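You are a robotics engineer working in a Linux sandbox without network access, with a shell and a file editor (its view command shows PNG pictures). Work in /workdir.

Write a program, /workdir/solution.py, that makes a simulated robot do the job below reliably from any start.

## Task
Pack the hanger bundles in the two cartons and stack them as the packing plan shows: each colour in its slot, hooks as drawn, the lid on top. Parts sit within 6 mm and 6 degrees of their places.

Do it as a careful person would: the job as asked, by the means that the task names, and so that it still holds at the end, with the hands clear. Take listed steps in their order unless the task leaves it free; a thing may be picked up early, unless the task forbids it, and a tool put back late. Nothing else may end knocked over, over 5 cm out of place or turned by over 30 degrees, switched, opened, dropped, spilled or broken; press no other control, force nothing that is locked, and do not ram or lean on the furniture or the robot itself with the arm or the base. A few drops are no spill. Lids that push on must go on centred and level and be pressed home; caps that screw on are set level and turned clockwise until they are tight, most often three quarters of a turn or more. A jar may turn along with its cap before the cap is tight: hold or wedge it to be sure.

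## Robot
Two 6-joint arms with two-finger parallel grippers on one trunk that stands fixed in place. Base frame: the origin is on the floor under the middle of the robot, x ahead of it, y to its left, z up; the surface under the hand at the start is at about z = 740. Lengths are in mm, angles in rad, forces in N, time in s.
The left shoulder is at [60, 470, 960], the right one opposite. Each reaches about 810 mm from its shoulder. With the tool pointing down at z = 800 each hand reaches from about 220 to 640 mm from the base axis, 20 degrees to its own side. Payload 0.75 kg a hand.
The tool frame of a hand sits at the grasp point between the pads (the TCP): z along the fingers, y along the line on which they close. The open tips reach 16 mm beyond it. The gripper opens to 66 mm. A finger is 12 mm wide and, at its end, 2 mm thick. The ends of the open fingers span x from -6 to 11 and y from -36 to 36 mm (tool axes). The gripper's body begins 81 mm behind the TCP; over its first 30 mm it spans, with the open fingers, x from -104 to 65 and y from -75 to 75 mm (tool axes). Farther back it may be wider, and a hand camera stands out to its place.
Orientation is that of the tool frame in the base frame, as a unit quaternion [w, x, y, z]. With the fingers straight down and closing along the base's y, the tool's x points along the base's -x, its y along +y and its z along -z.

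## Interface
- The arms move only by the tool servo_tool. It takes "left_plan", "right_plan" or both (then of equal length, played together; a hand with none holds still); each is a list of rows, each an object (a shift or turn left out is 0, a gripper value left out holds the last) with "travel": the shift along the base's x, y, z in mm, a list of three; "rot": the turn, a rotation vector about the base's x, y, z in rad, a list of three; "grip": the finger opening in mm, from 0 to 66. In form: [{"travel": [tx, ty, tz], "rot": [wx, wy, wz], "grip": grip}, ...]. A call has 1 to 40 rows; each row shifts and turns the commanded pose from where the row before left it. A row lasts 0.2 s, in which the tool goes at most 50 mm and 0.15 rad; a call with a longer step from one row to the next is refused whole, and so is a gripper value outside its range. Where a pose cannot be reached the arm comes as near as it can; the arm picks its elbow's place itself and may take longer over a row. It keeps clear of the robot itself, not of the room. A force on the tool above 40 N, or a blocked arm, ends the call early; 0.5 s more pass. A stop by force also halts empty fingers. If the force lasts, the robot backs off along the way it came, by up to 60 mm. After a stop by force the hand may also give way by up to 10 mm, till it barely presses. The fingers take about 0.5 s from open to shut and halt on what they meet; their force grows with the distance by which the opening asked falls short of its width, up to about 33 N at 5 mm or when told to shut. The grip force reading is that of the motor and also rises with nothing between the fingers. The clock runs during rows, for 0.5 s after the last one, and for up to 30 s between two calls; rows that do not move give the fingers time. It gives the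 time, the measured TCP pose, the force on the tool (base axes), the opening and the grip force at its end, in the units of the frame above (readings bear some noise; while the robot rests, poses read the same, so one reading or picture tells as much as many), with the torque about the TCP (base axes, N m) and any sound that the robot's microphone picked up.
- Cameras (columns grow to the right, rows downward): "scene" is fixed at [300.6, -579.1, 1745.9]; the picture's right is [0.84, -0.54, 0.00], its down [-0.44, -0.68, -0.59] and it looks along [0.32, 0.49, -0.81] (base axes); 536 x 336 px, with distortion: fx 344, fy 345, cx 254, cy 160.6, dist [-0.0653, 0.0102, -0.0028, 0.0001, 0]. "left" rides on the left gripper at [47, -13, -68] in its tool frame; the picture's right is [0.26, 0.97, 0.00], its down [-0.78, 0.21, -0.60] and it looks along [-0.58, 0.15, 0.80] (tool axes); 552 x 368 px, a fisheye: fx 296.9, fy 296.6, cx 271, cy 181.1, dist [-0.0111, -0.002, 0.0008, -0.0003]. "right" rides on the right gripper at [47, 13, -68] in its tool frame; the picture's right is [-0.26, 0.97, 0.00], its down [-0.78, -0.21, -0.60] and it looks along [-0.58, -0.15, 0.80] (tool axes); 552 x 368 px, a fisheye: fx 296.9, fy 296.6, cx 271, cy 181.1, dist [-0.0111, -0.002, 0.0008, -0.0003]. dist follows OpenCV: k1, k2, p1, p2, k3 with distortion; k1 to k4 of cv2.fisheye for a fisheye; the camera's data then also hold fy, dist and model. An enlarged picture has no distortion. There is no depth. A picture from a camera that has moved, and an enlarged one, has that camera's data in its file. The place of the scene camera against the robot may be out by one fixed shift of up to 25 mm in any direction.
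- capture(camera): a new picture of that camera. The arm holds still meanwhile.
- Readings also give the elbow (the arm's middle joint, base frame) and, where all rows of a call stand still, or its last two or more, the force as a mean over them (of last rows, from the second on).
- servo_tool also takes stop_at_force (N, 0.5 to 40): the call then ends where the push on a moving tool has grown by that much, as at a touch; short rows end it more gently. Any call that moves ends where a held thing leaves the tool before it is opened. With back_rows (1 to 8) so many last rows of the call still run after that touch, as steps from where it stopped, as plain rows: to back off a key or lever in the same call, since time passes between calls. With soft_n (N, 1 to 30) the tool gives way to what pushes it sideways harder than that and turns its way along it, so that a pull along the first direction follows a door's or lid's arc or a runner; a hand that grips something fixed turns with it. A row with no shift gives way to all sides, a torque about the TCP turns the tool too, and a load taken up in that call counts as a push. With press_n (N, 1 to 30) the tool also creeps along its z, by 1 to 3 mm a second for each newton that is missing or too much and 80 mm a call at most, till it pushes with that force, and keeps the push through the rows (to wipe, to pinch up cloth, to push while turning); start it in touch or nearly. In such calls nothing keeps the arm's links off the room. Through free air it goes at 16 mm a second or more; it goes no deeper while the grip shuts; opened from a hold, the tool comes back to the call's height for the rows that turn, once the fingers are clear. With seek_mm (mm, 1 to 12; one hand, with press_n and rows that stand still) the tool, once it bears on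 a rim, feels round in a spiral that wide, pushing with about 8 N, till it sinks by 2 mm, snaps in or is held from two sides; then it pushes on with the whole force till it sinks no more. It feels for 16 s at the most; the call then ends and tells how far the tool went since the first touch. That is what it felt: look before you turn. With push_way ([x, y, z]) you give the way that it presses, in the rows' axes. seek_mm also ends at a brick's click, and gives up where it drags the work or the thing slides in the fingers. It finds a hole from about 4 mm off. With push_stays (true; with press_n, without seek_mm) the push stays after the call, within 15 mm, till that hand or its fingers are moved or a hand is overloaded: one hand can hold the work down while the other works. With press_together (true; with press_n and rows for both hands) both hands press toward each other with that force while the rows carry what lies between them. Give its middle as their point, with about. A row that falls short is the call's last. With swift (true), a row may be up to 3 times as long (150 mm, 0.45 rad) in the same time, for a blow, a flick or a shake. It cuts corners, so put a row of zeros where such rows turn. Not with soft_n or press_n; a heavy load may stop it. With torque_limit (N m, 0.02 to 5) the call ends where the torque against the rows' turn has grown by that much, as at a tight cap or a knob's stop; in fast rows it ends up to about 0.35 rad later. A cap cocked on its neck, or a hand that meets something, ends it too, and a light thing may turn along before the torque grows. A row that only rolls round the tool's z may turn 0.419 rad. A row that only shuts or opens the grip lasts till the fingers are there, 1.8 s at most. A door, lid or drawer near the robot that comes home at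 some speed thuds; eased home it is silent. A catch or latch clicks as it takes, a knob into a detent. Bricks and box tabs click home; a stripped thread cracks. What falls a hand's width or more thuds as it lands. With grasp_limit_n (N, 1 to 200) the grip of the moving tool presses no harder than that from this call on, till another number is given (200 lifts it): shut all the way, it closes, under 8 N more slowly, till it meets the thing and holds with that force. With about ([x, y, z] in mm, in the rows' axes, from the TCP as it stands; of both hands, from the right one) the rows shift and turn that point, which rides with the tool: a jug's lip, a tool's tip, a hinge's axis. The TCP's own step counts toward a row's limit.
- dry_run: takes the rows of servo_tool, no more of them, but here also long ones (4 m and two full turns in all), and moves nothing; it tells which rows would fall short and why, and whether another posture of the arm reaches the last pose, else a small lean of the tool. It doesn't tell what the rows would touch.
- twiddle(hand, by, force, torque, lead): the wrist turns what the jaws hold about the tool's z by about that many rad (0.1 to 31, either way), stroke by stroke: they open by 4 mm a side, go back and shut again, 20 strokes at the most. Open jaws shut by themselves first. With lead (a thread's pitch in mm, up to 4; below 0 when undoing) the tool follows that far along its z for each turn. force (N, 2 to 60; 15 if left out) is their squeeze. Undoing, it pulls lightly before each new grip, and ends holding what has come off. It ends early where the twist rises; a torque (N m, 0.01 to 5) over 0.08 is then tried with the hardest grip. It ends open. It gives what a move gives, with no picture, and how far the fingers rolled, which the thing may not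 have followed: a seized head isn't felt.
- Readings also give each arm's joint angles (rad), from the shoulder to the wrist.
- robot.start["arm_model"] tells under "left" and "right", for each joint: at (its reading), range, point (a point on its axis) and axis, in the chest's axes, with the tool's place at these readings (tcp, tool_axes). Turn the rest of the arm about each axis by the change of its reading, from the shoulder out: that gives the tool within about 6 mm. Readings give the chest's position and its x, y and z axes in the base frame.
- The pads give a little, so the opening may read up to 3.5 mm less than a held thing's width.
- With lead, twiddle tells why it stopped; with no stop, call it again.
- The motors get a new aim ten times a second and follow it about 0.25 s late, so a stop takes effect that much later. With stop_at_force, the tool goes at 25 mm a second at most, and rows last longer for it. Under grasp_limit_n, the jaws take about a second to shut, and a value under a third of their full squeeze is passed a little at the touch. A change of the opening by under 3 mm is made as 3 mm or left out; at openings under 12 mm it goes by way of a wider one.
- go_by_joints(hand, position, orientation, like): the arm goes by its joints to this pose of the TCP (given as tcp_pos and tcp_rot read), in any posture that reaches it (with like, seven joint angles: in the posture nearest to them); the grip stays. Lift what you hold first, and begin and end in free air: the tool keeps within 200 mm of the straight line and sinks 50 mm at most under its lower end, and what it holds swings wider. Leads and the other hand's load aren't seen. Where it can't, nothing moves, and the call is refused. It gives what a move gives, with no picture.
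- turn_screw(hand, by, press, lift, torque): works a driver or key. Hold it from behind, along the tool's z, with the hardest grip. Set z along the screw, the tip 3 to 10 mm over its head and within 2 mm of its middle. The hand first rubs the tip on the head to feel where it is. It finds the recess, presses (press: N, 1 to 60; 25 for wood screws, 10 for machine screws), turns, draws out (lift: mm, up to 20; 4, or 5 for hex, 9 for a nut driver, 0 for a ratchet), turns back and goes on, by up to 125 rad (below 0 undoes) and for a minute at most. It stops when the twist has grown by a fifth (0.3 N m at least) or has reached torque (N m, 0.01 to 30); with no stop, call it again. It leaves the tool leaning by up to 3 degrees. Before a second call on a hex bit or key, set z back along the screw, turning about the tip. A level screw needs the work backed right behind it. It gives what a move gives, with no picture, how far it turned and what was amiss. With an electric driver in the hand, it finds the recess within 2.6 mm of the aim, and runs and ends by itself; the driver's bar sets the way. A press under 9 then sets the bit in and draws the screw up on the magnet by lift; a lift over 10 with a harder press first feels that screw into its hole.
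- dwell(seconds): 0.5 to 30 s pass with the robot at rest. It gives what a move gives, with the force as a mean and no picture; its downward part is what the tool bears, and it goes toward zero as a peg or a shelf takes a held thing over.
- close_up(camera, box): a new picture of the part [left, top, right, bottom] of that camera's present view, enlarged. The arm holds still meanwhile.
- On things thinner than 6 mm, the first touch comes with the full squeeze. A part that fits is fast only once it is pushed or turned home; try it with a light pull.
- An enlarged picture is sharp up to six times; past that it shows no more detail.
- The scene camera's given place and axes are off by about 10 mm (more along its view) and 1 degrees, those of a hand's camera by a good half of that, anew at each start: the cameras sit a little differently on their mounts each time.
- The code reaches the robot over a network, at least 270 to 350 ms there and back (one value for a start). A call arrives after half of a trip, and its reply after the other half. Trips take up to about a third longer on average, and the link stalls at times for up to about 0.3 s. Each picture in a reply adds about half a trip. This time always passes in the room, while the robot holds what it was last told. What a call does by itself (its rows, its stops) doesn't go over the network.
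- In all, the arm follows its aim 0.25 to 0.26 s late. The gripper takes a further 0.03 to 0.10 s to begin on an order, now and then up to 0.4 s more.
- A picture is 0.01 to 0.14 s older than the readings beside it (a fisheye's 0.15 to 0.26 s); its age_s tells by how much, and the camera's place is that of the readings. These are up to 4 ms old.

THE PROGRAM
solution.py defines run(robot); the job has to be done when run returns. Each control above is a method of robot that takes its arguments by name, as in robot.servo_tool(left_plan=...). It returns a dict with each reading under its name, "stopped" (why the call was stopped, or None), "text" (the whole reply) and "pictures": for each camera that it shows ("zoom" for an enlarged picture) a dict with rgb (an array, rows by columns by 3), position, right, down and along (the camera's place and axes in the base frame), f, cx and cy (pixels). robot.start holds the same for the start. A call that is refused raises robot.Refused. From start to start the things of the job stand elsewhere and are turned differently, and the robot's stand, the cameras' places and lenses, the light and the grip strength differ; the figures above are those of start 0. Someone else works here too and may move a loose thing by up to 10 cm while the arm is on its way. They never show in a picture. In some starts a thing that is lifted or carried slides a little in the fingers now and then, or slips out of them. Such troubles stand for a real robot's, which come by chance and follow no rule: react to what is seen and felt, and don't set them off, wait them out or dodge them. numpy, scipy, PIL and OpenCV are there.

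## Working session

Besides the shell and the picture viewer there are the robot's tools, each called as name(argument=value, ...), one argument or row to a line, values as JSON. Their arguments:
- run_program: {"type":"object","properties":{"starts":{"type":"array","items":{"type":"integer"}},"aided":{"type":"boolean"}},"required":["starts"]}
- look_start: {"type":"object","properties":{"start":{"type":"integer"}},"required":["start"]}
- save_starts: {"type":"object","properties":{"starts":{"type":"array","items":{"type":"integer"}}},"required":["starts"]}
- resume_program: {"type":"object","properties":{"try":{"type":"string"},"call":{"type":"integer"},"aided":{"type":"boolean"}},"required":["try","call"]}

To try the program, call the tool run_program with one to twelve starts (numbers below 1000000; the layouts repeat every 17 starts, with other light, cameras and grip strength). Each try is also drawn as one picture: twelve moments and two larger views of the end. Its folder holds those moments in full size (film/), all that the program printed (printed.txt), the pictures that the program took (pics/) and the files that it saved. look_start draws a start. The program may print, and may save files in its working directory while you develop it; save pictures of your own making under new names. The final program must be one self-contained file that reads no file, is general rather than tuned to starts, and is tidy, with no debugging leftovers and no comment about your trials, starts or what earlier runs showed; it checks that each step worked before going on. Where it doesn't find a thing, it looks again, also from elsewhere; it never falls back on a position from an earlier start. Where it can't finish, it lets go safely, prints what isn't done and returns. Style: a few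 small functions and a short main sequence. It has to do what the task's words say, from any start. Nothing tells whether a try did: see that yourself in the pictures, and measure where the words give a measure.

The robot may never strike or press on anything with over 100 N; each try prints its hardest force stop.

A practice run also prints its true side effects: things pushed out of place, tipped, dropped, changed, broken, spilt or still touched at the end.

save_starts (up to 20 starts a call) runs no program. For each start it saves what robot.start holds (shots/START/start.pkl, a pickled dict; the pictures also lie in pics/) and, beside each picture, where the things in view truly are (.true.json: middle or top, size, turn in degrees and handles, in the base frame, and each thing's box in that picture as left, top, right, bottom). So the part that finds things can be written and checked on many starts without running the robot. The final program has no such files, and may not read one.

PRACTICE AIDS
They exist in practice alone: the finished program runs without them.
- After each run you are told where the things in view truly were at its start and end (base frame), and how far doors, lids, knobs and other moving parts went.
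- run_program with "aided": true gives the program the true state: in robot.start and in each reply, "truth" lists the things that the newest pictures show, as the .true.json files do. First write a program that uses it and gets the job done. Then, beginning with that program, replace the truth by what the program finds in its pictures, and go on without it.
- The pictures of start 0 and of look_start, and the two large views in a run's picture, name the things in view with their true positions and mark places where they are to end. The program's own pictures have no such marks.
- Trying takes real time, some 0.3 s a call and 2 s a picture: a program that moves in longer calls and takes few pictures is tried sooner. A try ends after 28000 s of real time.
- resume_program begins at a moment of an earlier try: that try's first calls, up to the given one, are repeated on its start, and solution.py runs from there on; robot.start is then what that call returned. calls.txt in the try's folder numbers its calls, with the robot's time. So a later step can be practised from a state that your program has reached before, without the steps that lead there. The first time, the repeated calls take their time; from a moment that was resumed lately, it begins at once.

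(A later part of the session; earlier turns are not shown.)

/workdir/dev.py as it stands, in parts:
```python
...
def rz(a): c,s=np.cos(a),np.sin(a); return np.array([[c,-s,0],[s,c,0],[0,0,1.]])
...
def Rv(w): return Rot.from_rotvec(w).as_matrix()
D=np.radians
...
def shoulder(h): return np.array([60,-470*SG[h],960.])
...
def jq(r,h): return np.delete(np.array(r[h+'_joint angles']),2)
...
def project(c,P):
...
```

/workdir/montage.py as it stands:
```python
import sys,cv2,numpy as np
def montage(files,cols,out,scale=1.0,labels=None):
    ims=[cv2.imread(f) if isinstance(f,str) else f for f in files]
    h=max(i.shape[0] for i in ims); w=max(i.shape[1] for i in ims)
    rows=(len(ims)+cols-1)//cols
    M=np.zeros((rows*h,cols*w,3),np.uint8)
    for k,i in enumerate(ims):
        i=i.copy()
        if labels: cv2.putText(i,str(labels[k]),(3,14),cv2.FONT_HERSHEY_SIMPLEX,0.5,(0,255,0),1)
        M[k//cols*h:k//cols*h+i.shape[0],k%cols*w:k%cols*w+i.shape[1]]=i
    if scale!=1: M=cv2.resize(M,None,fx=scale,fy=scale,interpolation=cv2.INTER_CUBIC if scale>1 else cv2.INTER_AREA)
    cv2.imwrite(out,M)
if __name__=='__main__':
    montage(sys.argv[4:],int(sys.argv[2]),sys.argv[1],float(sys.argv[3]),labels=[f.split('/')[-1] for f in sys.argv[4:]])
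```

run_program(
  starts=[2,14],
  aided=true,
)

```text
start 2: the program ran to its end; ended at 281 s after 155 calls; force stops 0; side effects: none; picture: runs/007_start2/film.png
truly, at the start (base frame, mm): yellow banded carton middle [460.0, 22.0, 816.0], turned 168.0 degrees; green banded carton middle [752.0, -280.0, 816.0], turned 154.0 degrees; carton lid middle [589.0, 387.0, 765.0], turned -91.0 degrees; gold hanger bundle middle [351.0, -293.0, 808.0], turned -90.0 degrees; gold hanger bundle middle [311.0, 397.0, 808.0], turned -82.0 degrees; white hanger bundle middle [438.0, -294.0, 808.0], turned -90.0 degrees; white hanger bundle middle [397.0, 410.0, 808.0], turned 98.0 degrees; pink hanger bundle middle [253.0, 388.0, 808.0], turned -82.0 degrees; blue hanger bundle middle [293.0, -293.0, 808.0], turned -90.0 degrees; blue hanger bundle middle [409.0, -294.0, 808.0], turned -90.0 degrees; white hanger bundle middle [340.0, 401.0, 808.0], turned -82.0 degrees; pink hanger bundle middle [467.0, -294.0, 808.0], turned -90.0 degrees; pink hanger bundle middle [426.0, 414.0, 808.0], turned -82.0 degrees; gold hanger bundle middle [282.0, 393.0, 808.0], turned 98.0 degrees; gold hanger bundle middle [380.0, -293.0, 808.0], turned 90.0 degrees; blue hanger bundle middle [368.0, 405.0, 808.0], turned -82.0 degrees
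truly, at the end (base frame, mm): yellow banded carton middle [460.0, 22.0, 816.0], turned 168.0 degrees; green banded carton middle [752.0, -280.0, 816.0], turned 154.0 degrees; carton lid middle [589.0, 387.0, 765.0], turned -91.0 degrees; gold hanger bundle middle [351.0, -293.0, 808.0], turned -90.0 degrees; gold hanger bundle middle [311.0, 397.0, 808.0], turned -82.0 degrees; white hanger bundle middle [438.0, -294.0, 808.0], turned -90.0 degrees; white hanger bundle middle [397.0, 410.0, 808.0], turned 98.0 degrees; pink hanger bundle middle [253.0, 388.0, 808.0], turned -82.0 degrees; blue hanger bundle middle [293.0, -293.0, 808.0], turned -90.0 degrees; blue hanger bundle middle [409.0, -294.0, 808.0], turned -90.0 degrees; white hanger bundle middle [340.0, 401.0, 808.0], turned -82.0 degrees; pink hanger bundle middle [467.0, -294.0, 808.0], turned -90.0 degrees; pink hanger bundle middle [426.0, 414.0, 808.0], turned -82.0 degrees; gold hanger bundle middle [282.0, 393.0, 808.0], turned 98.0 degrees; gold hanger bundle middle [380.0, -293.0, 808.0], turned 90.0 degrees; blue hanger bundle middle [368.0, 405.0, 808.0], turned -82.0 degrees

start 14: the program ran to its end; ended at 293 s after 155 calls; force stops 0; side effects: none; picture: runs/007_start14/film.png
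truly, at the start (base frame, mm): yellow banded carton middle [517.0, 49.0, 816.0], turned -5.0 degrees; green banded carton middle [706.0, -291.0, 816.0], turned 129.0 degrees; carton lid middle [648.0, 386.0, 765.0], turned -88.0 degrees; gold hanger bundle middle [370.0, -300.0, 808.0], turned -94.0 degrees; gold hanger bundle middle [374.0, 407.0, 808.0], turned -97.0 degrees; white hanger bundle middle [457.0, -306.0, 808.0], turned -94.0 degrees; white hanger bundle middle [461.0, 397.0, 808.0], turned 83.0 degrees; pink hanger bundle middle [317.0, 414.0, 808.0], turned -97.0 degrees; blue hanger bundle middle [312.0, -295.0, 808.0], turned -94.0 degrees; blue hanger bundle middle [428.0, -304.0, 808.0], turned -94.0 degrees; white hanger bundle middle [403.0, 404.0, 808.0], turned -97.0 degrees; pink hanger bundle middle [486.0, -308.0, 808.0], turned -94.0 degrees; pink hanger bundle middle [489.0, 394.0, 808.0], turned -97.0 degrees; gold hanger bundle middle [345.0, 411.0, 808.0], turned 83.0 degrees; gold hanger bundle middle [399.0, -302.0, 808.0], turned 86.0 degrees; blue hanger bundle middle [432.0, 401.0, 808.0], turned -97.0 degrees
truly, at the end (base frame, mm): yellow banded carton middle [517.0, 49.0, 816.0], turned -5.0 degrees; green banded carton middle [706.0, -291.0, 816.0], turned 129.0 degrees; carton lid middle [648.0, 386.0, 765.0], turned -88.0 degrees; gold hanger bundle middle [370.0, -300.0, 808.0], turned -94.0 degrees; gold hanger bundle middle [374.0, 407.0, 808.0], turned -97.0 degrees; white hanger bundle middle [457.0, -306.0, 808.0], turned -94.0 degrees; white hanger bundle middle [461.0, 397.0, 808.0], turned 83.0 degrees; pink hanger bundle middle [317.0, 414.0, 808.0], turned -97.0 degrees; blue hanger bundle middle [312.0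, -295.0, 808.0], turned -94.0 degrees; blue hanger bundle middle [428.0, -304.0, 808.0], turned -94.0 degrees; white hanger bundle middle [403.0, 404.0, 808.0], turned -97.0 degrees; pink hanger bundle middle [486.0, -308.0, 808.0], turned -94.0 degrees; pink hanger bundle middle [489.0, 394.0, 808.0], turned -97.0 degrees; gold hanger bundle middle [345.0, 411.0, 808.0], turned 83.0 degrees; gold hanger bundle middle [399.0, -302.0, 808.0], turned 86.0 degrees; blue hanger bundle middle [432.0, 401.0, 808.0], turned -97.0 degrees
```

```bash
cd /workdir; ls -ld --time-style=full-iso runs/*/solution.py runs/*/log.pkl | tail -6;  d=$(ls -d runs/* | tail -1); python3 montage.py v/a.png 3 1 $d/pics/*zoom.png
```

```text
-rw-r--r-- 1 agent agent   245319 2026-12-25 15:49:04.724129901 +0000 runs/006_start6/log.pkl
-rw-r--r-- 1 agent agent      817 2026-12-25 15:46:17.445886807 +0000 runs/006_start6/solution.py
-rw-r--r-- 1 agent agent 51772399 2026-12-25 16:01:27.505976761 +0000 runs/007_start14/log.pkl
-rw-r--r-- 1 agent agent     1747 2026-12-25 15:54:10.684702037 +0000 runs/007_start14/solution.py
-rw-r--r-- 1 agent agent 51772344 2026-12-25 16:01:14.673976148 +0000 runs/007_start2/log.pkl
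-rw-r--r-- 1 agent agent     1747 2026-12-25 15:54:10.531405888 +0000 runs/007_start2/solution.py
```

View /workdir/v/a.png

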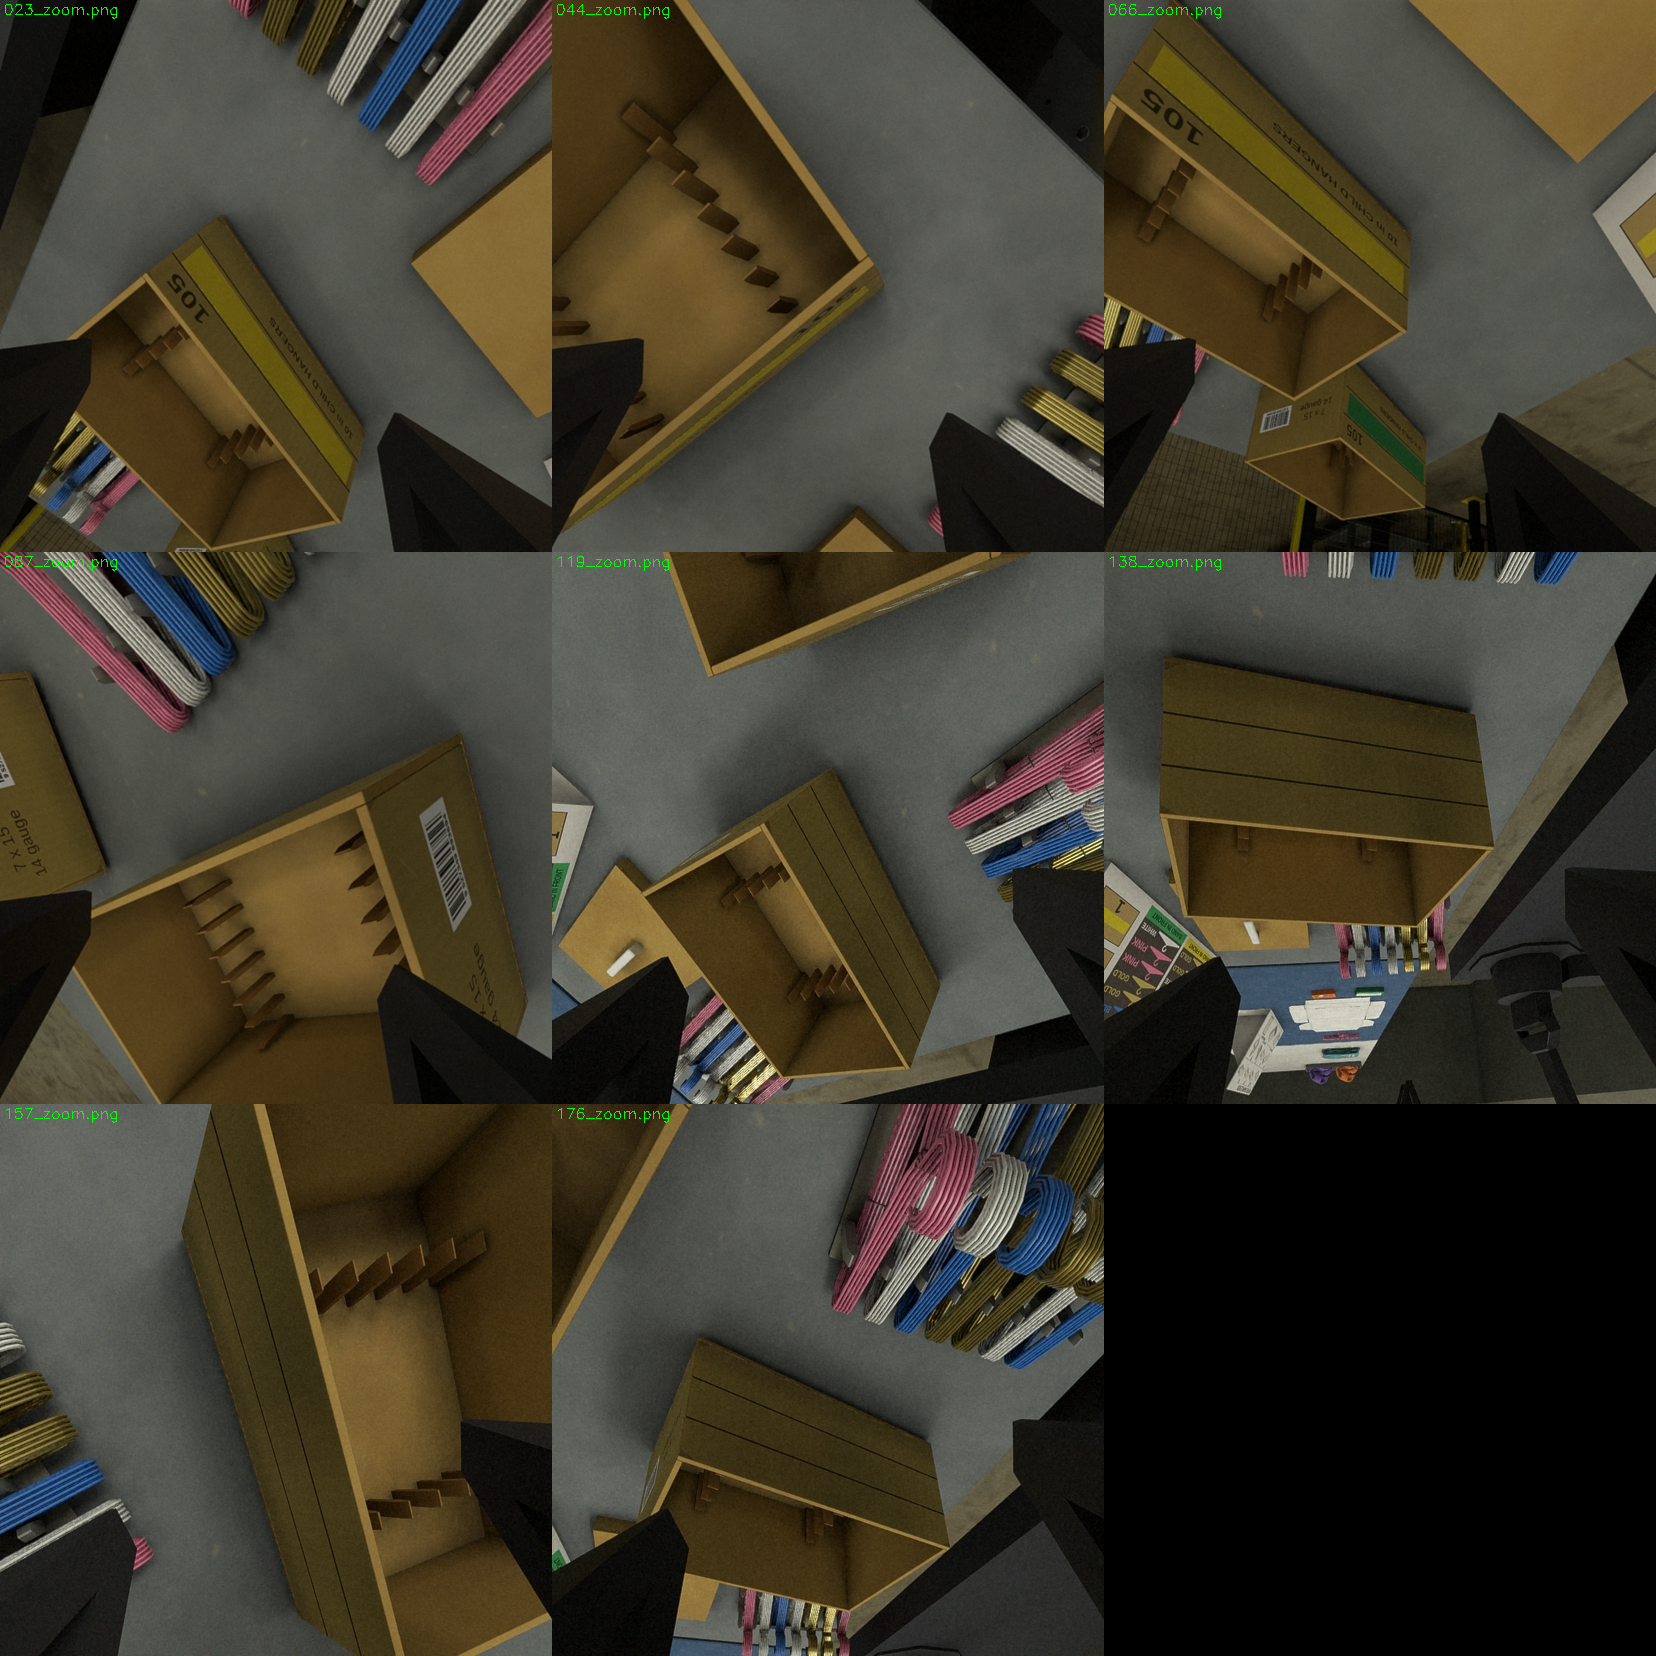

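```bash
cd /workdir; cat > fit0.py <<'E'
from dev import *
import cv2
def seg(a,b,inward,ch,step=6,trim=4):
    a,b=np.array(a,float),np.array(b,float); L=np.linalg.norm(b-a); t=(b-a)/L
    s=np.linspace(trim,L-trim,max(2,int(L/step)))
    return np.c_[a+s[:,None]*t,np.tile(t,(len(s),1)),np.tile(inward,(len(s),1)),np.full(len(s),ch)]
def carton_model(a=139,b=92,H=152,t=4,z0=0):
    E=[]
    for s in (-1,1):
        E+=[seg((-a,s*b,H),(a,s*b,H),(0,-s,0),0),seg((s*a,-b,H),(s*a,b,H),(-s,0,0),0)]
        E+=[seg((-a+t,s*(b-t),H),(a-t,s*(b-t),H),(0,s,0),0),seg((s*(a-t),-b+t,H),(s*(a-t),b-t,H),(s,0,0),0)]
        E+=[seg((-a,s*b,z0),(a,s*b,z0),(0,0,1),1),seg((s*a,-b,z0),(s*a,b,z0),(0,0,1),1)]
        for u in (-1,1): E.append(seg((s*a,u*b,z0),(s*a,u*b,H),(-s,-u,0),1))
    B=[((0,s*(b-t/2),H/2),(a,t/2,H/2)) for s in (-1,1)]+[((s*(a-t/2),0,H/2),(t/2,b,H/2)) for s in (-1,1)]
    ids=np.concatenate([np.full(len(e),i) for i,e in enumerate(E)])
    return np.vstack(E),np.array(B),ids
def lid_model(a=145,b=98,H=20):
    E=[]
    for s in (-1,1):
        E+=[seg((-a,s*b,H),(a,s*b,H),(0,-s,0),0),seg((s*a,-b,H),(s*a,b,H),(-s,0,0),0)]
    ids=np.concatenate([np.full(len(e),i) for i,e in enumerate(E)])
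    return np.vstack(E),np.array([((0,0,H/2),(a,b,H/2))]),ids
def hidden(P,eye,boxes,R,p):
    o=(eye-p)@R; d=(P-p)@R-o
    d=np.where(abs(d)<1e-9,1e-9,d)[:,None]
    t1=(boxes[:,0]-boxes[:,1]+.3-o)/d; t2=(boxes[:,0]+boxes[:,1]-.3-o)/d
    lo=np.minimum(t1,t2).max(2); hi=np.maximum(t1,t2).min(2)
    return ((lo<hi)&(lo<.999)&(hi>0)).any(1)
def chans(rgb):
    f=cv2.GaussianBlur(rgb.astype(np.float32),(0,0),.7); s=np.percentile(f[...,0],90)
    return np.dstack([(f[...,0]-.6*f[...,2])/s,(f[...,0]-f[...,2])/(f[...,0]+f[...,2]+.1*s),f.max(2)/s])
def moved(c,x):
    c=dict(c); R=Rv(x[3:])
    c['position']=c['position']+x[:3]
    for k in ('right','down','along'): c[k]=R@c[k]
    return c
def points(c,objs):
    out=[]
    for k,(m,R,p) in enumerate(objs):
        E=m[0]; P=E[:,:3]@R.T+p; T=E[:,3:6]@R.T; S=E[:,6:9]@R.T
        ok=(P-c['position'])@c['along']>20
        for m2,R2,p2 in objs: ok&=~hidden(P,c['position'],m2[1],R2,p2)
        u=project(c,P); t=project(c,P+T*.5)-u; t/=np.linalg.norm(t,axis=1)[:,None]+1e-9
        n=np.c_[-t[:,1],t[:,0]]; sg=((project(c,P+S*.5)-u)*n).sum(1); n*=np.sign(sg)[:,None]
        H,W=c['rgb'].shape[:2]
        ok&=(u[:,0]>3)&(u[:,0]<W-4)&(u[:,1]>3)&(u[:,1]<H-4)
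        out.append(np.c_[P,u,n,E[:,9],np.full(len(P),k),np.arange(len(P))][ok])
    return np.vstack(out)
def search(F,A,rng):
    s=np.arange(-rng-1,rng+1.01,.5); U=A[:,None,3:5]+s[None,:,None]*A[:,None,5:7]
    V=cv2.remap(F,U[...,0].astype(np.float32),U[...,1].astype(np.float32),cv2.INTER_LINEAR,borderMode=cv2.BORDER_REPLICATE)
    i=np.arange(len(A)); v=V[i,:,A[:,7].astype(int)]; g=v[:,2:]-v[:,:-2]; s=s[1:-1]
    dark=V[...,2]<.22
    pk=(g[:,1:-1]>=g[:,:-2])&(g[:,1:-1]>g[:,2:])&(g[:,1:-1]>.025)
    sc=np.where(pk,np.minimum(g[:,1:-1],.12)*np.exp(-.5*(s[1:-1]/(rng*.7))**2),0); j=sc.argmax(1)+1
    a,b,c=g[i,j-1],g[i,j],g[i,j+1]; d=s[j]+.25*(a-c)/(a-2*b+c-1e-9)
    good=(sc.max(1)>0)&~dark[i,np.clip(j-4,0,len(s))]&~dark[i,np.clip(j+6,0,len(s))]
    return d,good
def refine(c,F,objs,x,ranges=(12,8,6,4,3,2,2)):
    for rng in ranges:
        cc=moved(c,x); A=points(cc,objs)
        if len(A)<20: return x,0,None,None
        d,g=search(F,A,rng); A=A[g]; tgt=A[:,3:5]+d[g,None]*A[:,5:7]
        if len(A)<20: return x,0,None,None
        res=lambda x:((project(moved(c,x),A[:,:3])-tgt)*A[:,5:7]).sum(1)
        for it in range(4):
            r=res(x); J=np.array([(res(x+e*h)-r)/h for e,h in zip(np.eye(6),[.01]*3+[1e-4]*3)]).T
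            w=1/(1+(r/(rng*.25))**2)**2; Pm=np.diag([1/15**2]*3+[1/.1**2]*3)*rng**2/2
            Hs=J.T@(J*w[:,None])+Pm
            x=x-np.linalg.solve(Hs,J.T@(w*r)+Pm@x)
    r=res(x)
    return x,(abs(r)<.8).sum(),np.c_[A,tgt,r],np.linalg.inv(Hs)*.5
def fit_view(c,objs):
    F=chans(c['rgb']); G=cv2.GaussianBlur(F,(0,0),1.5); gx,gy=cv2.Sobel(G,-1,1,0)/8,cv2.Sobel(G,-1,0,1)/8
    A=points(c,objs)[::3]; ax=np.array([c['right'],c['down'],c['along']]); cand=[]
    if len(A)<10: return np.zeros(6),0,None,None
    H,W=F.shape[:2]; ch=A[:,7].astype(int)
    for a in np.arange(-7,7.1,.7):
        for b in np.arange(-7,7.1,.7):
            for e in (-4,-2,0,2,4):
                x=np.r_[0,0,0,D([a,b,e])@ax]; u=np.round(project(moved(c,x),A[:,:3])).astype(int); u=np.clip(u,0,[W-1,H-1])
                v=gx[u[:,1],u[:,0],ch]*A[:,5]+gy[u[:,1],u[:,0],ch]*A[:,6]
                cand.append((np.clip(v,0,.03).sum(),x))
    cand.sort(key=lambda t:-t[0]); best=[]
    for s,x in cand:
        if all(np.linalg.norm(x-y)>D(2) for y in best): best.append(x)
        if len(best)==5: break
    return max((refine(c,F,objs,x) for x in best),key=lambda t:t[1])
def show(c,M,k=1):
    im=cv2.resize(cv2.cvtColor(c['rgb'],cv2.COLOR_RGB2BGR),None,fx=k,fy=k,interpolation=cv2.INTER_CUBIC)
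    if M is not None:
        for m in M: cv2.circle(im,tuple(np.round((m[10:12]+.5)*k-.5).astype(int)),1,(0,255,0) if abs(m[12])<.8 else (0,0,255),-1)
    return im
E
cat > t2.py <<'E'
from fit0 import *
import sys
from montage import montage
d=sys.argv[1]
log=pickle.load(open(d+'/log.pkl','rb'))
T={}
for l in log:
    for t in l['r'].get('truth',[]): T[t['name']]=t
objs=[(carton_model(),rz(D(T[n]['yaw'])),np.r_[T[n]['centre'][:2],740]) for n in ('yellow banded carton','green banded carton')]
out=[];ims=[]
for l in log:
    if l['kind']=='pic':
        c=l['r']['pictures'][l['cam']]
        x,n,M,C=fit_view(c,objs)
        out.append(dict(h=l['h'],q=jq(l['last'],l['h']),c={k:v for k,v in c.items() if k!='rgb'},x=x,n=n,M=M,C=C,last=l['last']))
        ims.append(show(c,M))
pickle.dump((objs,out),open(d+'/fits.pkl','wb'))
montage(ims[::6],4,'v/a.png',.75)
print([(int(o['n']),len(o['M']) if o['M'] is not None else 0) for o in out])
E
python3 t2.py runs/007_start14 & python3 t2.py runs/007_start2; wait
```

```text
[(505, 711), (461, 565), (295, 481), (338, 473), (393, 566), (281, 343), (333, 442), (428, 661), (422, 491), (414, 645), (297, 336), (368, 458), (167, 211), (415, 598), (154, 216), (505, 649), (259, 305), (485, 655), (343, 493), (309, 428), (242, 301), (308, 457), (484, 665), (511, 743), (527, 726), (314, 438), (460, 700), (168, 173), (247, 305), (449, 650), (342, 445), (435, 632), (238, 298), (436, 721), (165, 181), (299, 408), (330, 504), (397, 539), (305, 350), (412, 557), (351, 501), (185, 284), (321, 533), (419, 626), (333, 434), (212, 290), (266, 387), (355, 597), (268, 392), (363, 435), (403, 519), (412, 677), (446, 619), (325, 427), (287, 401), (300, 421), (246, 386), (242, 295), (398, 507), (233, 355), (351, 489), (482, 670), (366, 443), (276, 367), (353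, 653), (318, 439), (544, 695), (328, 518), (268, 461), (323, 648), (330, 515), (315, 522)]
[(435, 602), (398, 590), (325, 469), (295, 464), (356, 525), (253, 333), (222, 319), (379, 595), (358, 591), (352, 577), (409, 516), (335, 546), (274, 359), (391, 608), (296, 393), (221, 283), (247, 287), (397, 606), (351, 581), (367, 491), (350, 502), (382, 553), (385, 613), (416, 623), (370, 554), (408, 630), (424, 622), (231, 306), (412, 616), (454, 652), (326, 509), (328, 531), (434, 716), (416, 566), (354, 505), (308, 475), (317, 437), (379, 546), (343, 358), (413, 543), (352, 488), (357, 474), (296, 469), (304, 413), (389, 617), (245, 331), (364, 495), (267, 339), (482, 724), (484, 711), (261, 424), (293, 407), (342, 461), (333, 561), (274, 385), (262, 327), (301, 421), (266, 373), (277, 341), (210, 240), (171, 186), (376, 529), (255, 432), (488, 685), (378, 478), (490, 718), (337, 515), (301, 438), (361, 506), (373, 610), (414, 547), (388, 556)]
```

View /workdir/v/a.png

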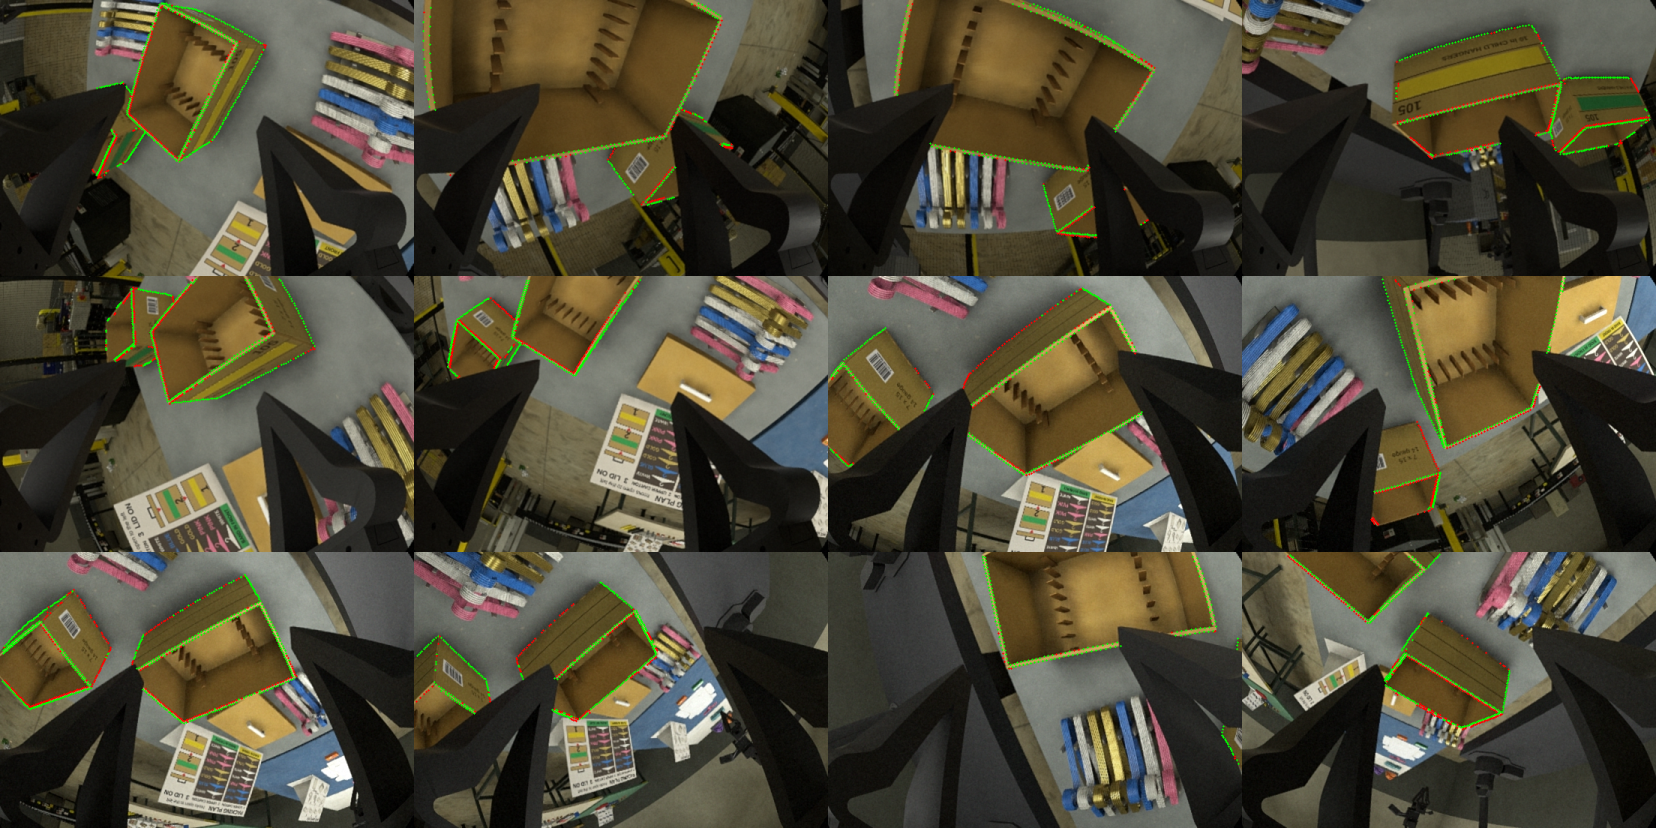

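```bash
cd /workdir; cat > t3.py <<'E'
from fit0 import *
import sys
d=sys.argv[1]
objs,out=pickle.load(open(d+'/fits.pkl','rb'))
log=[l for l in pickle.load(open(d+'/log.pkl','rb')) if l['kind']=='pic']
E0,_,ids=carton_model()
base=np.array([139,92,152,4,0.])
def Pm(sh):
    # same sample count
    out=E0[:,:3].copy(); a,b,H,t,z0=sh
    for i in range(ids.max()+1):
        m=ids==i; k=i%8; P=out[m]
        if k in (0,1): P[:,0]*=a/139;P[:,1]*=b/92;P[:,2]=H
        if k in (2,3): P[:,0]*=(a-t)/135;P[:,1]*=(b-t)/88;P[:,2]=H
        if k in (4,5): P[:,0]*=a/139;P[:,1]*=b/92;P[:,2]=z0
        if k in (6,7): P[:,0]*=a/139;P[:,1]*=b/92
        out[m]=P
    return out
g=np.r_[base,0,0,0,0,0,0,0,0,0,0.]  # shape5, green pose3, bias 3, f,cx,cy , k1
yaw0=np.arctan2(objs[1][1][1,0],objs[1][1][0,0])
def res(o,g,x):
    M=o['M']; Q=Pm(g[:5])[M[:,9].astype(int)]; k=M[:,8]==1
    P=Q@objs[0][1].T+objs[0][2]; P[k]=Q[k]@rz(yaw0+g[7]/100).T+objs[1][2]+[g[5],g[6],0]
    c=moved(o['c'],x); c['f']=c['f']+g[11]; c['fy']=c['fy']+g[11]; c['cx']=c['cx']+g[12]; c['cy']=c['cy']+g[13]; c['dist']=c['dist']+[g[14]/100,0,0,0]
    ty=np.array([0,0,1,1,2,2,2,2])[ids[M[:,9].astype(int)]%8]
    return ((project(c,P)-M[:,10:12])*M[:,5:7]).sum(1)+g[8:11][ty]
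Pg=np.diag(1/np.array([.01,2,3,2,5,2,2,2,1,1,1,.01,.01,.01,.001])**2)
if len(sys.argv)>2: Pg[11:,11:]=np.eye(4)*.1
g0=g.copy()
for it in range(8):
    Hg=Pg.copy();bg=Pg@(g-g0);S=[];rr=[]
    for o in out:
        x=o['x'];r=res(o,g,x);w=1/(1+(r/.7)**2)**2;rr.append(r)
        Jx=np.array([(res(o,g,x+e*h)-r)/h for e,h in zip(np.eye(6),[.01]*3+[1e-4]*3)]).T
        Jg=np.array([(res(o,g+e*.01,x)-r)/.01 for e in np.eye(len(g))]).T
        A=Jx.T@(Jx*w[:,None])+np.diag([1e-3]*3+[1]*3);B=Jx.T@(Jg*w[:,None]);b=Jx.T@(w*r);Ai=np.linalg.inv(A)
        Hg+=Jg.T@(Jg*w[:,None])-B.T@Ai@B;bg+=Jg.T@(w*r)-B.T@Ai@b;S.append((Ai,B,b));o['C']=Ai
    dg=-np.linalg.solve(Hg,bg);g=g+dg
    for o,(Ai,B,b) in zip(out,S): o['x']=o['x']-Ai@(b+B@dg)
rr=np.concatenate(rr)
print(g,np.median(abs(rr)),(abs(rr)<.8).mean())
if len(sys.argv)<=2: pickle.dump(out,open(d+'/fits2.pkl','wb'))
E
(python3 t3.py runs/007_start14; python3 t3.py runs/007_start14 f) & python3 t3.py runs/007_start2; python3 t3.py runs/007_start2 f; wait
python3 - <<'E'
from fit0 import *
out=pickle.load(open('runs/007_start14/fits2.pkl','rb'))
for o in out[:14]+out[36:50]:
    h=o['h'];p,R=fk(h,o['q']);c=o['c'];x=o['x']
    dt=x[:3]+(Rv(x[3:])-np.eye(3))@(p-c['position'])
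    print(h[0],np.degrees(o['q']).round(0),'dTCP',dt.round(1),'rot base',np.degrees(x[3:]).round(1),'tool',np.degrees(R.T@x[3:]).round(1))
E
```

```text
[139.    91.68 151.54   2.87   5.45  -0.25  -4.29  -0.46  -0.86  -0.87  -0.25  -0.    -0.     0.    -0.  ] 0.15003783503435353 0.9682340122370295
[139.    91.62 151.86   2.94   4.86   2.65  -2.14  -0.51  -0.88  -0.82  -0.23  -0.    -0.     0.    -0.  ] 0.14667858536302614 0.9619425569576886
[139.    91.61 151.77   2.95   4.76   2.64  -2.44  -0.56  -0.92  -0.78  -0.3   -0.11  -0.3    0.12  -0.22] 0.14637567101250043 0.9629132644321361
[139.    91.67 151.49   2.87   5.42  -0.13  -4.63  -0.51  -0.91  -0.82  -0.32   0.03   0.     0.49  -0.2 ] 0.1486266698361765 0.9687648422875982
l [18. -4. 85. 37. 92. 16.] dTCP [12.8 -1.5 -9.7] rot base [ 0.1 -3.9 -1.1] tool [-0.6 -2.4  3.2]
l [59. 13. 78. -1. 67. 87.] dTCP [ 8.4  2.8 -4.8] rot base [-0.2 -3.1 -2.8] tool [ 1.8 -1.4  3.6]
l [ 61.  -8.  80. -17.  85.  39.] dTCP [11.5 -6.3  7.8] rot base [ 0.3 -3.1 -2.7] tool [ 0.1 -2.7  3.1]
l [  24.   19.   77.   15.   70. -110.] dTCP [ -5.3 -19.4  -1.7] rot base [ 0.3 -3.  -2.8] tool [-1.5  1.2  3.6]
l [ 16.  10.  89.  30.  86. -13.] dTCP [12.5 -4.3 -9.9] rot base [ 0.1 -3.6 -1.9] tool [-1.6 -1.8  3.3]
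l [40. 16. 63. 14. 96. 65.] dTCP [ 8.4  5.7 -9.7] rot base [-0.6 -3.1 -2.4] tool [ 1.3 -2.1  3.1]
l [ 54. -19. 107. -10.  40. 136.] dTCP [-1.   2.3 -6.8] rot base [ 1.  -3.7 -2. ] tool [1.8 0.7 3.8]
l [ 14.  10.  67.  23. 107. -44.] dTCP [ 10.5 -13.5  -4.9] rot base [-0.2 -3.2 -2. ] tool [-2.2 -0.8  3. ]
l [ 47.  22.  63. -23.  92. -53.] dTCP [  5.1 -19.4  -6.1] rot base [ 0.  -1.4 -3.5] tool [-2.3 -0.7  2.9]
l [  9.  23.  65.  29. 102. -36.] dTCP [12.3 -9.9 -8.3] rot base [-0.1 -3.4 -1.8] tool [-2. -1.  3.]
l [ 50.  22.  66.  -2.  63. 107.] dTCP [ 3.6  6.5 -6.6] rot base [ 0.4 -3.3 -2.6] tool [ 2.1 -0.6  3.6]
l [59. 18. 70. -3. 75. 65.] dTCP [12.4 -0.9 -2.4] rot base [-0.4 -3.  -2.9] tool [ 1.3 -2.2  3.3]
l [35. 35. 50. 17. 90. 38.] dTCP [ 13.    0.7 -10. ] rot base [-0.4 -3.3 -2.3] tool [ 0.3 -2.5  3.2]
l [ 38.  31.  42.  -1.  94. -48.] dTCP [  6.7 -19.4  -0.3] rot base [ 0.  -2.8 -2.8] tool [-2.4 -0.7  3. ]
r [50. 20. 60.  1. 94. -4.] dTCP [-5.9  7.  -0.2] rot base [ 3.3  1.2 -5. ] tool [-2.3 -2.   5.2]
r [ 74.  22.  50. -40. 106. -36.] dTCP [-5.6  2.7 -6.8] rot base [ 4.5  0.9 -2.3] tool [-1.3 -2.5  4.2]
r [ 48.  42.  16. -15. 111. -88.] dTCP [-4.   2.4  0.5] rot base [ 4.4  0.5 -3.4] tool [ 1.6 -2.9  4.5]
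r [ 55.  33.  31.  -7. 115.   1.] dTCP [-5.9  6.9 -2.3] rot base [ 3.   0.3 -4. ] tool [-2.1 -1.7  4.3]
r [  28.   14.   71.   14.   49. -150.] dTCP [ 2.2 -2.8  4.2] rot base [ 5.3  2.8 -3.5] tool [ 2.  -0.   6.7]
r [ -11.    5.  104.   63.   59. -151.] dTCP [ 4.  -8.2  4.1] rot base [ 5.1  2.  -4.9] tool [ 3.4 -0.2  6.5]
r [ 38.  -5. 113.   5.  43.  -7.] dTCP [-1.6  4.   2.6] rot base [ 4.6  1.6 -5.8] tool [-1.1 -2.1  7.2]
r [ 67.   8.  93. -16.  54.  80.] dTCP [-2.5  5.4 -0.5] rot base [ 3.6  2.7 -5.1] tool [-1.2  0.9  6.6]
r [ 62.  18.  62. -41.  78. -90.] dTCP [-4.5 -0.5 -6.7] rot base [ 5.4  1.7 -2.4] tool [ 1.  -2.5  5.5]
r [ 31.  12.  84.   3.  47. -97.] dTCP [-0.7 -1.2  1.4] rot base [ 5.6  2.  -4.5] tool [ 1.6 -1.7  7. ]
r [  14.   21.   47.   20.   93. -133.] dTCP [ 0.2 -1.9  4.5] rot base [ 4.3  1.8 -3.9] tool [ 2.9 -1.5  5.1]
r [ 39.  20.  48.   8. 106. -33.] dTCP [-5.7  5.1  2.5] rot base [ 3.2  1.1 -4.5] tool [-1.3 -3.   4.7]
r [ 24.   3. 101.  35.  68. -58.] dTCP [-0.1  3.3  6.8] rot base [ 2.9  2.5 -6.1] tool [ 0.2 -3.6  6.3]
r [ 52.   3. 103.   4.  29. 116.] dTCP [ 4.1 -0.1  3.8] rot base [ 4.   3.6 -5.1] tool [-1.   0.7  7.3]
```

```bash
cd /workdir; cat > t4.py <<'E'
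from fit0 import *
from scipy.optimize import least_squares
import sys
def chain(h,q,dl=np.zeros(5)):
    s=SG[h]; p=shoulder(h); O=[p];A=[np.array([0,0,s*1.])]
    R=rz(s*q[0]); O.append(p);A.append(R[:,1]); R=R@ry(q[1]); p=p+R@[59.55+dl[0],dl[4],300+dl[1]]
    O.append(p);A.append(R[:,1]); R=R@ry(q[2]); O.append(p);A.append(s*R[:,2]); p=p+R[:,2]*(300+dl[2])
    R=R@rz(s*q[3]); O.append(p);A.append(R[:,1]); R=R@ry(q[4]); O.append(p);A.append(s*R[:,2]); R=R@rz(s*q[5])
    return p+R[:,2]*(199.75+dl[3]),R,np.array(O),np.array(A)
def grav(h,q):
    p,R,O,A=chain(h,q)
    ms=[(1,.79,O[1]+(O[2]-O[1])*.68),(2,.32,O[2]+(O[4]-O[2])*.35),(3,.41,O[2]+(O[4]-O[2])*.84),(4,.115,O[4]+R[:,2]*47),(5,.85,p+R@[-12,0,-107])]
    t=np.zeros(6)
    for k,m,c in ms:
        for j in range(k+1): t[j]+=np.cross(c-O[j],[0,0,-9.81*m])@A[j]/1000
    return t
groups=dict(off=6,cam=6,grav=6,base=6,link=5,sgn=6,back=6,gain=6)
def pred(o,P):
    h=o['h'];q=o['q']
    qq=q+D(P['off']+P['grav']*o['g']+P['sgn']*np.tanh(o['g']/.05)+P['back']*o['dir']+P['gain']*(q-o['qm']))
    p,R,_,_=chain(h,qq,P['link'])
    Rb=Rv(D(P['base'][3:])); p=shoulder(h)+Rb@(p-shoulder(h))+P['base'][:3]; R=Rb@R
    return p+R@(o['cp']+P['cam'][:3]),R@Rv(D(P['cam'][3:]))@o['cR']
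def load(d,h):
    out=[o for o in pickle.load(open(d+'/fits2.pkl','rb')) if o['h']==h]
    prev=out[0]['q']
    for o in out:
        c=o['c'];p,R=np.array(o['last'][h+'_tcp_pos']),q2R(o['last'][h+'_tcp_rot']);Rc=np.array([c['right'],c['down'],c['along']]).T
        p,R=fk(h,o['q'])
        o['cp']=R.T@(c['position']-p);o['cR']=R.T@Rc;o['g']=grav(h,o['q']);o['dir']=np.sign(o['q']-prev);prev=o['q']
        o['tp']=c['position']+o['x'][:3];o['tR']=Rv(o['x'][3:])@Rc;o['qm']=np.mean([a['q'] for a in out],0)
    return out
def solve(out,use,verbose=True):
    def unpack(x):
        P={k:np.zeros(n) for k,n in groups.items()};i=0
        for k in use: P[k]=x[i:i+groups[k]];i+=groups[k]
        return P
    def err(x):
        P=unpack(x);e=[]
        for o in out:
            p,R=pred(o,P);e.append(np.r_[p-o['tp'],np.degrees(rv(R@o['tR'].T))])
        return np.array(e)
    n=sum(groups[k] for k in use)
    s=least_squares(lambda x:np.r_[(err(x)/[1,1,1,.2,.2,.2]).ravel(),x/10],np.zeros(n),loss='soft_l1')
    e=err(s.x)
    print(use,'mad',np.median(abs(e),0)*1.48)
    if verbose:
        for k in use: print('     ',k,unpack(s.x)[k])
    return e
if __name__=='__main__':
  for d in ('runs/007_start14','runs/007_start2'):
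    for h in ('left','right'):
        out=load(d,h);print(d,h,np.mean([o['cp'] for o in out],0),np.std([o['cp'] for o in out],0))
        solve(out,['off','cam'],False);solve(out,['off','cam','grav'],False);solve(out,['off','cam','grav','base','link'],False);solve(out,list(groups))
E
python3 t4.py
```

```text
runs/007_start14 left [ 48.34 -12.76 -68.02] [0.41 0.3  0.34]
['off', 'cam'] mad [1.77 2.48 2.41 0.2  0.26 0.13]
['off', 'cam', 'grav'] mad [1.67 3.08 1.35 0.21 0.21 0.17]
['off', 'cam', 'grav', 'base', 'link'] mad [0.56 0.39 0.5  0.06 0.07 0.05]
['off', 'cam', 'grav', 'base', 'link', 'sgn', 'back', 'gain'] mad [0.46 0.4  0.46 0.05 0.08 0.04]
      off [ 0.11  0.26 -0.28 -1.11 -1.83 -1.87]
      cam [-14.67   7.85   4.96  -0.02  -0.27   1.  ]
      grav [ 0.   -0.02  0.04  0.27 -0.07  0.27]
      base [-13.33   3.39  -0.02  -0.09  -0.14  -0.11]
      link [ 0.66  2.89  3.73  4.96 -0.07]
      sgn [-0.    0.26 -0.28 -0.01 -0.   -0.03]
      back [ 0.01 -0.01 -0.02  0.04 -0.01 -0.01]
      gain [-0.32  0.03 -0.05  0.04 -0.05 -0.02]
runs/007_start14 right [ 47.91  12.43 -68.01] [0.71 0.62 1.04]
['off', 'cam'] mad [1.65 1.18 1.94 0.21 0.15 0.1 ]
['off', 'cam', 'grav'] mad [1.54 1.19 1.55 0.12 0.18 0.11]
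['off', 'cam', 'grav', 'base', 'link'] mad [0.51 0.47 0.61 0.06 0.08 0.06]
['off', 'cam', 'grav', 'base', 'link', 'sgn', 'back', 'gain'] mad [0.48 0.49 0.5  0.06 0.1  0.06]
      off [-0.38 -0.1   0.12  2.73 -1.41  4.11]
      cam [-0.9   3.76  2.49 -0.02 -0.51  0.49]
      grav [-0.    0.12 -0.1   0.28  0.31  1.01]
      base [-6.13 -6.74  1.58  0.2  -0.51 -0.38]
      link [0.42 2.37 1.69 2.49 1.19]
      sgn [-0.   -0.1   0.12 -0.03 -0.11  0.  ]
      back [-0.01 -0.   -0.02 -0.   -0.02  0.01]
      gain [ 0.04 -0.54  0.31  0.19  0.24 -0.02]
runs/007_start2 left [ 47.57 -12.86 -68.33] [0.53 0.29 0.26]
['off', 'cam'] mad [0.56 0.63 1.33 0.07 0.06 0.05]
['off', 'cam', 'grav'] mad [0.69 0.51 0.88 0.09 0.09 0.06]
['off', 'cam', 'grav', 'base', 'link'] mad [0.52 0.26 0.32 0.08 0.07 0.05]
['off', 'cam', 'grav', 'base', 'link', 'sgn', 'back', 'gain'] mad [0.46 0.32 0.4  0.06 0.05 0.06]
      off [ 0.57  0.23 -0.38 -2.71 -0.99  1.21]
      cam [ 5.57  3.21 -1.87  0.18  0.07 -1.04]
      grav [-0.   -0.1   0.25 -0.16  0.2   1.18]
      base [-2.82  5.3   1.35  0.23  0.09 -0.56]
      link [ 0.59  2.46  3.45 -1.87 -0.17]
      sgn [-0.    0.23 -0.38  0.   -0.02 -0.08]
      back [-0.02  0.03  0.01 -0.01 -0.01  0.  ]
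      gain [ 0.07  0.77  0.04  0.01  0.13 -0.01]
runs/007_start2 right [ 47.5   12.21 -67.43] [0.62 0.6  0.36]
['off', 'cam'] mad [1.56 1.34 1.87 0.13 0.1  0.14]
['off', 'cam', 'grav'] mad [1.57 1.37 1.54 0.13 0.11 0.15]
['off', 'cam', 'grav', 'base', 'link'] mad [0.37 0.42 0.47 0.09 0.12 0.09]
['off', 'cam', 'grav', 'base', 'link', 'sgn', 'back', 'gain'] mad [0.36 0.35 0.66 0.11 0.1  0.07]
      off [-0.06  0.97 -0.38 -0.35  2.81  0.44]
      cam [-2.34 -4.92  2.41 -0.36  0.18  0.26]
      grav [-0.   -0.33  0.06 -0.03  0.31  2.1 ]
      base [ 1.98 -1.13  2.91 -0.48  0.51 -0.07]
      link [ 0.3   0.2   1.83  2.41 -0.95]
      sgn [-0.    0.97 -0.38 -0.02 -0.01 -0.19]
      back [-0.02  0.04  0.03 -0.02  0.02 -0.01]
      gain [0.29 2.25 0.37 0.32 0.29 0.04]
```

```bash
cd /workdir
cat > t5.py <<'E'
from t4 import *
for d in ('runs/007_start14','runs/007_start2'):
  log=pickle.load(open(d+'/log.pkl','rb'))
  for h in ('left','right'):
    L=[l for l in log if l['kind']=='go' and l['h']==h]
    Q=np.array([jq(l['r'],h) for l in L]);G=np.array([grav(h,q) for q in Q])
    dirs=[]
    for a,b in zip(L[:-1],L[1:]):
        w=rv(b['R']@a['R'].T); t=.85
        dq=ik(h,b['p'],b['R'])-ik(h,a['p']+t*(b['p']-a['p']),Rv(t*w)@a['R']); dirs.append(np.tanh(dq/D(.5)))
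    S=np.array(dirs);L=L[1:];Q=Q[1:];G=G[1:]
    def res(x):
        QC=np.array([ik(h,l['p']+x[:3],l['R']@Rv(D(x[3:6]))) for l in L])
        return np.degrees(Q-QC)-x[6:12]-x[12:18]*S-x[18:24]*G
    print(d,h,'raw std',res(np.zeros(24)).std(0))
    s=least_squares(lambda x:np.r_[res(x).ravel()/.2,x/5],np.zeros(24),loss='soft_l1');x=s.x
    print('  dp',x[:3],'dR',x[3:6],'\n  bias',x[6:12],'\n  hyst',x[12:18],'\n  grav',x[18:24],'\n  std',res(x).std(0),'Gmean',G.mean(0))
    st=pickle.load(open(f"shots/{d.split('start')[1]}/start.pkl",'rb')); print('  g0',grav(h,jq(st,h)))
E
python3 t5.py
```

```text
runs/007_start14 left raw std [0.42 1.91 3.41 1.08 1.73 1.52]Traceback (most recent call last):
  File "/workdir/t5.py", line 16, in <module>
    s=least_squares(lambda x:np.r_[res(x).ravel()/.2,x/5],np.zeros(24),loss='soft_l1');x=s.x
    return func(*args, **kwargs)
    result = trf(vector_fun.fun, vector_fun.jac, x0, f0, J0, lb, ub, ftol, xtol,
                 gtol, max_nfev, x_scale, loss_function, tr_solver,
                 tr_options.copy(), verbose, callback=callback_wrapped)
    return trf_no_bounds(
        fun, jac, x0, f0, J0, ftol, xtol, gtol, max_nfev, x_scale,
        loss_function, tr_solver, tr_options, verbose, callback=callback)
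    f_new = fun(x_new)
    self._update_fun()
    ~~~~~~~~~~~~~~~~^^
    self.f = self.fun_wrapped(xp_copy(self.x))
             ~~~~~~~~~~~~~~~~^^^^^^^^^^^^^^^^^
    return np.atleast_1d(self.fun(x))
                         ~~~~~~~~^^^
    return self.f(x, *self.args, **self.kwargs)
           ~~~~~~^^^^^^^^^^^^^^^^^^^^^^^^^^^^^^
  File "/workdir/t5.py", line 16, in <lambda>
    s=least_squares(lambda x:np.r_[res(x).ravel()/.2,x/5],np.zeros(24),loss='soft_l1');x=s.x
                                   ~~~^^^
  File "/workdir/t5.py", line 13, in res
    QC=np.array([ik(h,l['p']+x[:3],l['R']@Rv(D(x[3:6]))) for l in L])
ValueError: setting an array element with a sequence. The requested array has an inhomogeneous shape after 1 dimensions. The detected shape was (36,) + inhomogeneous part.
```

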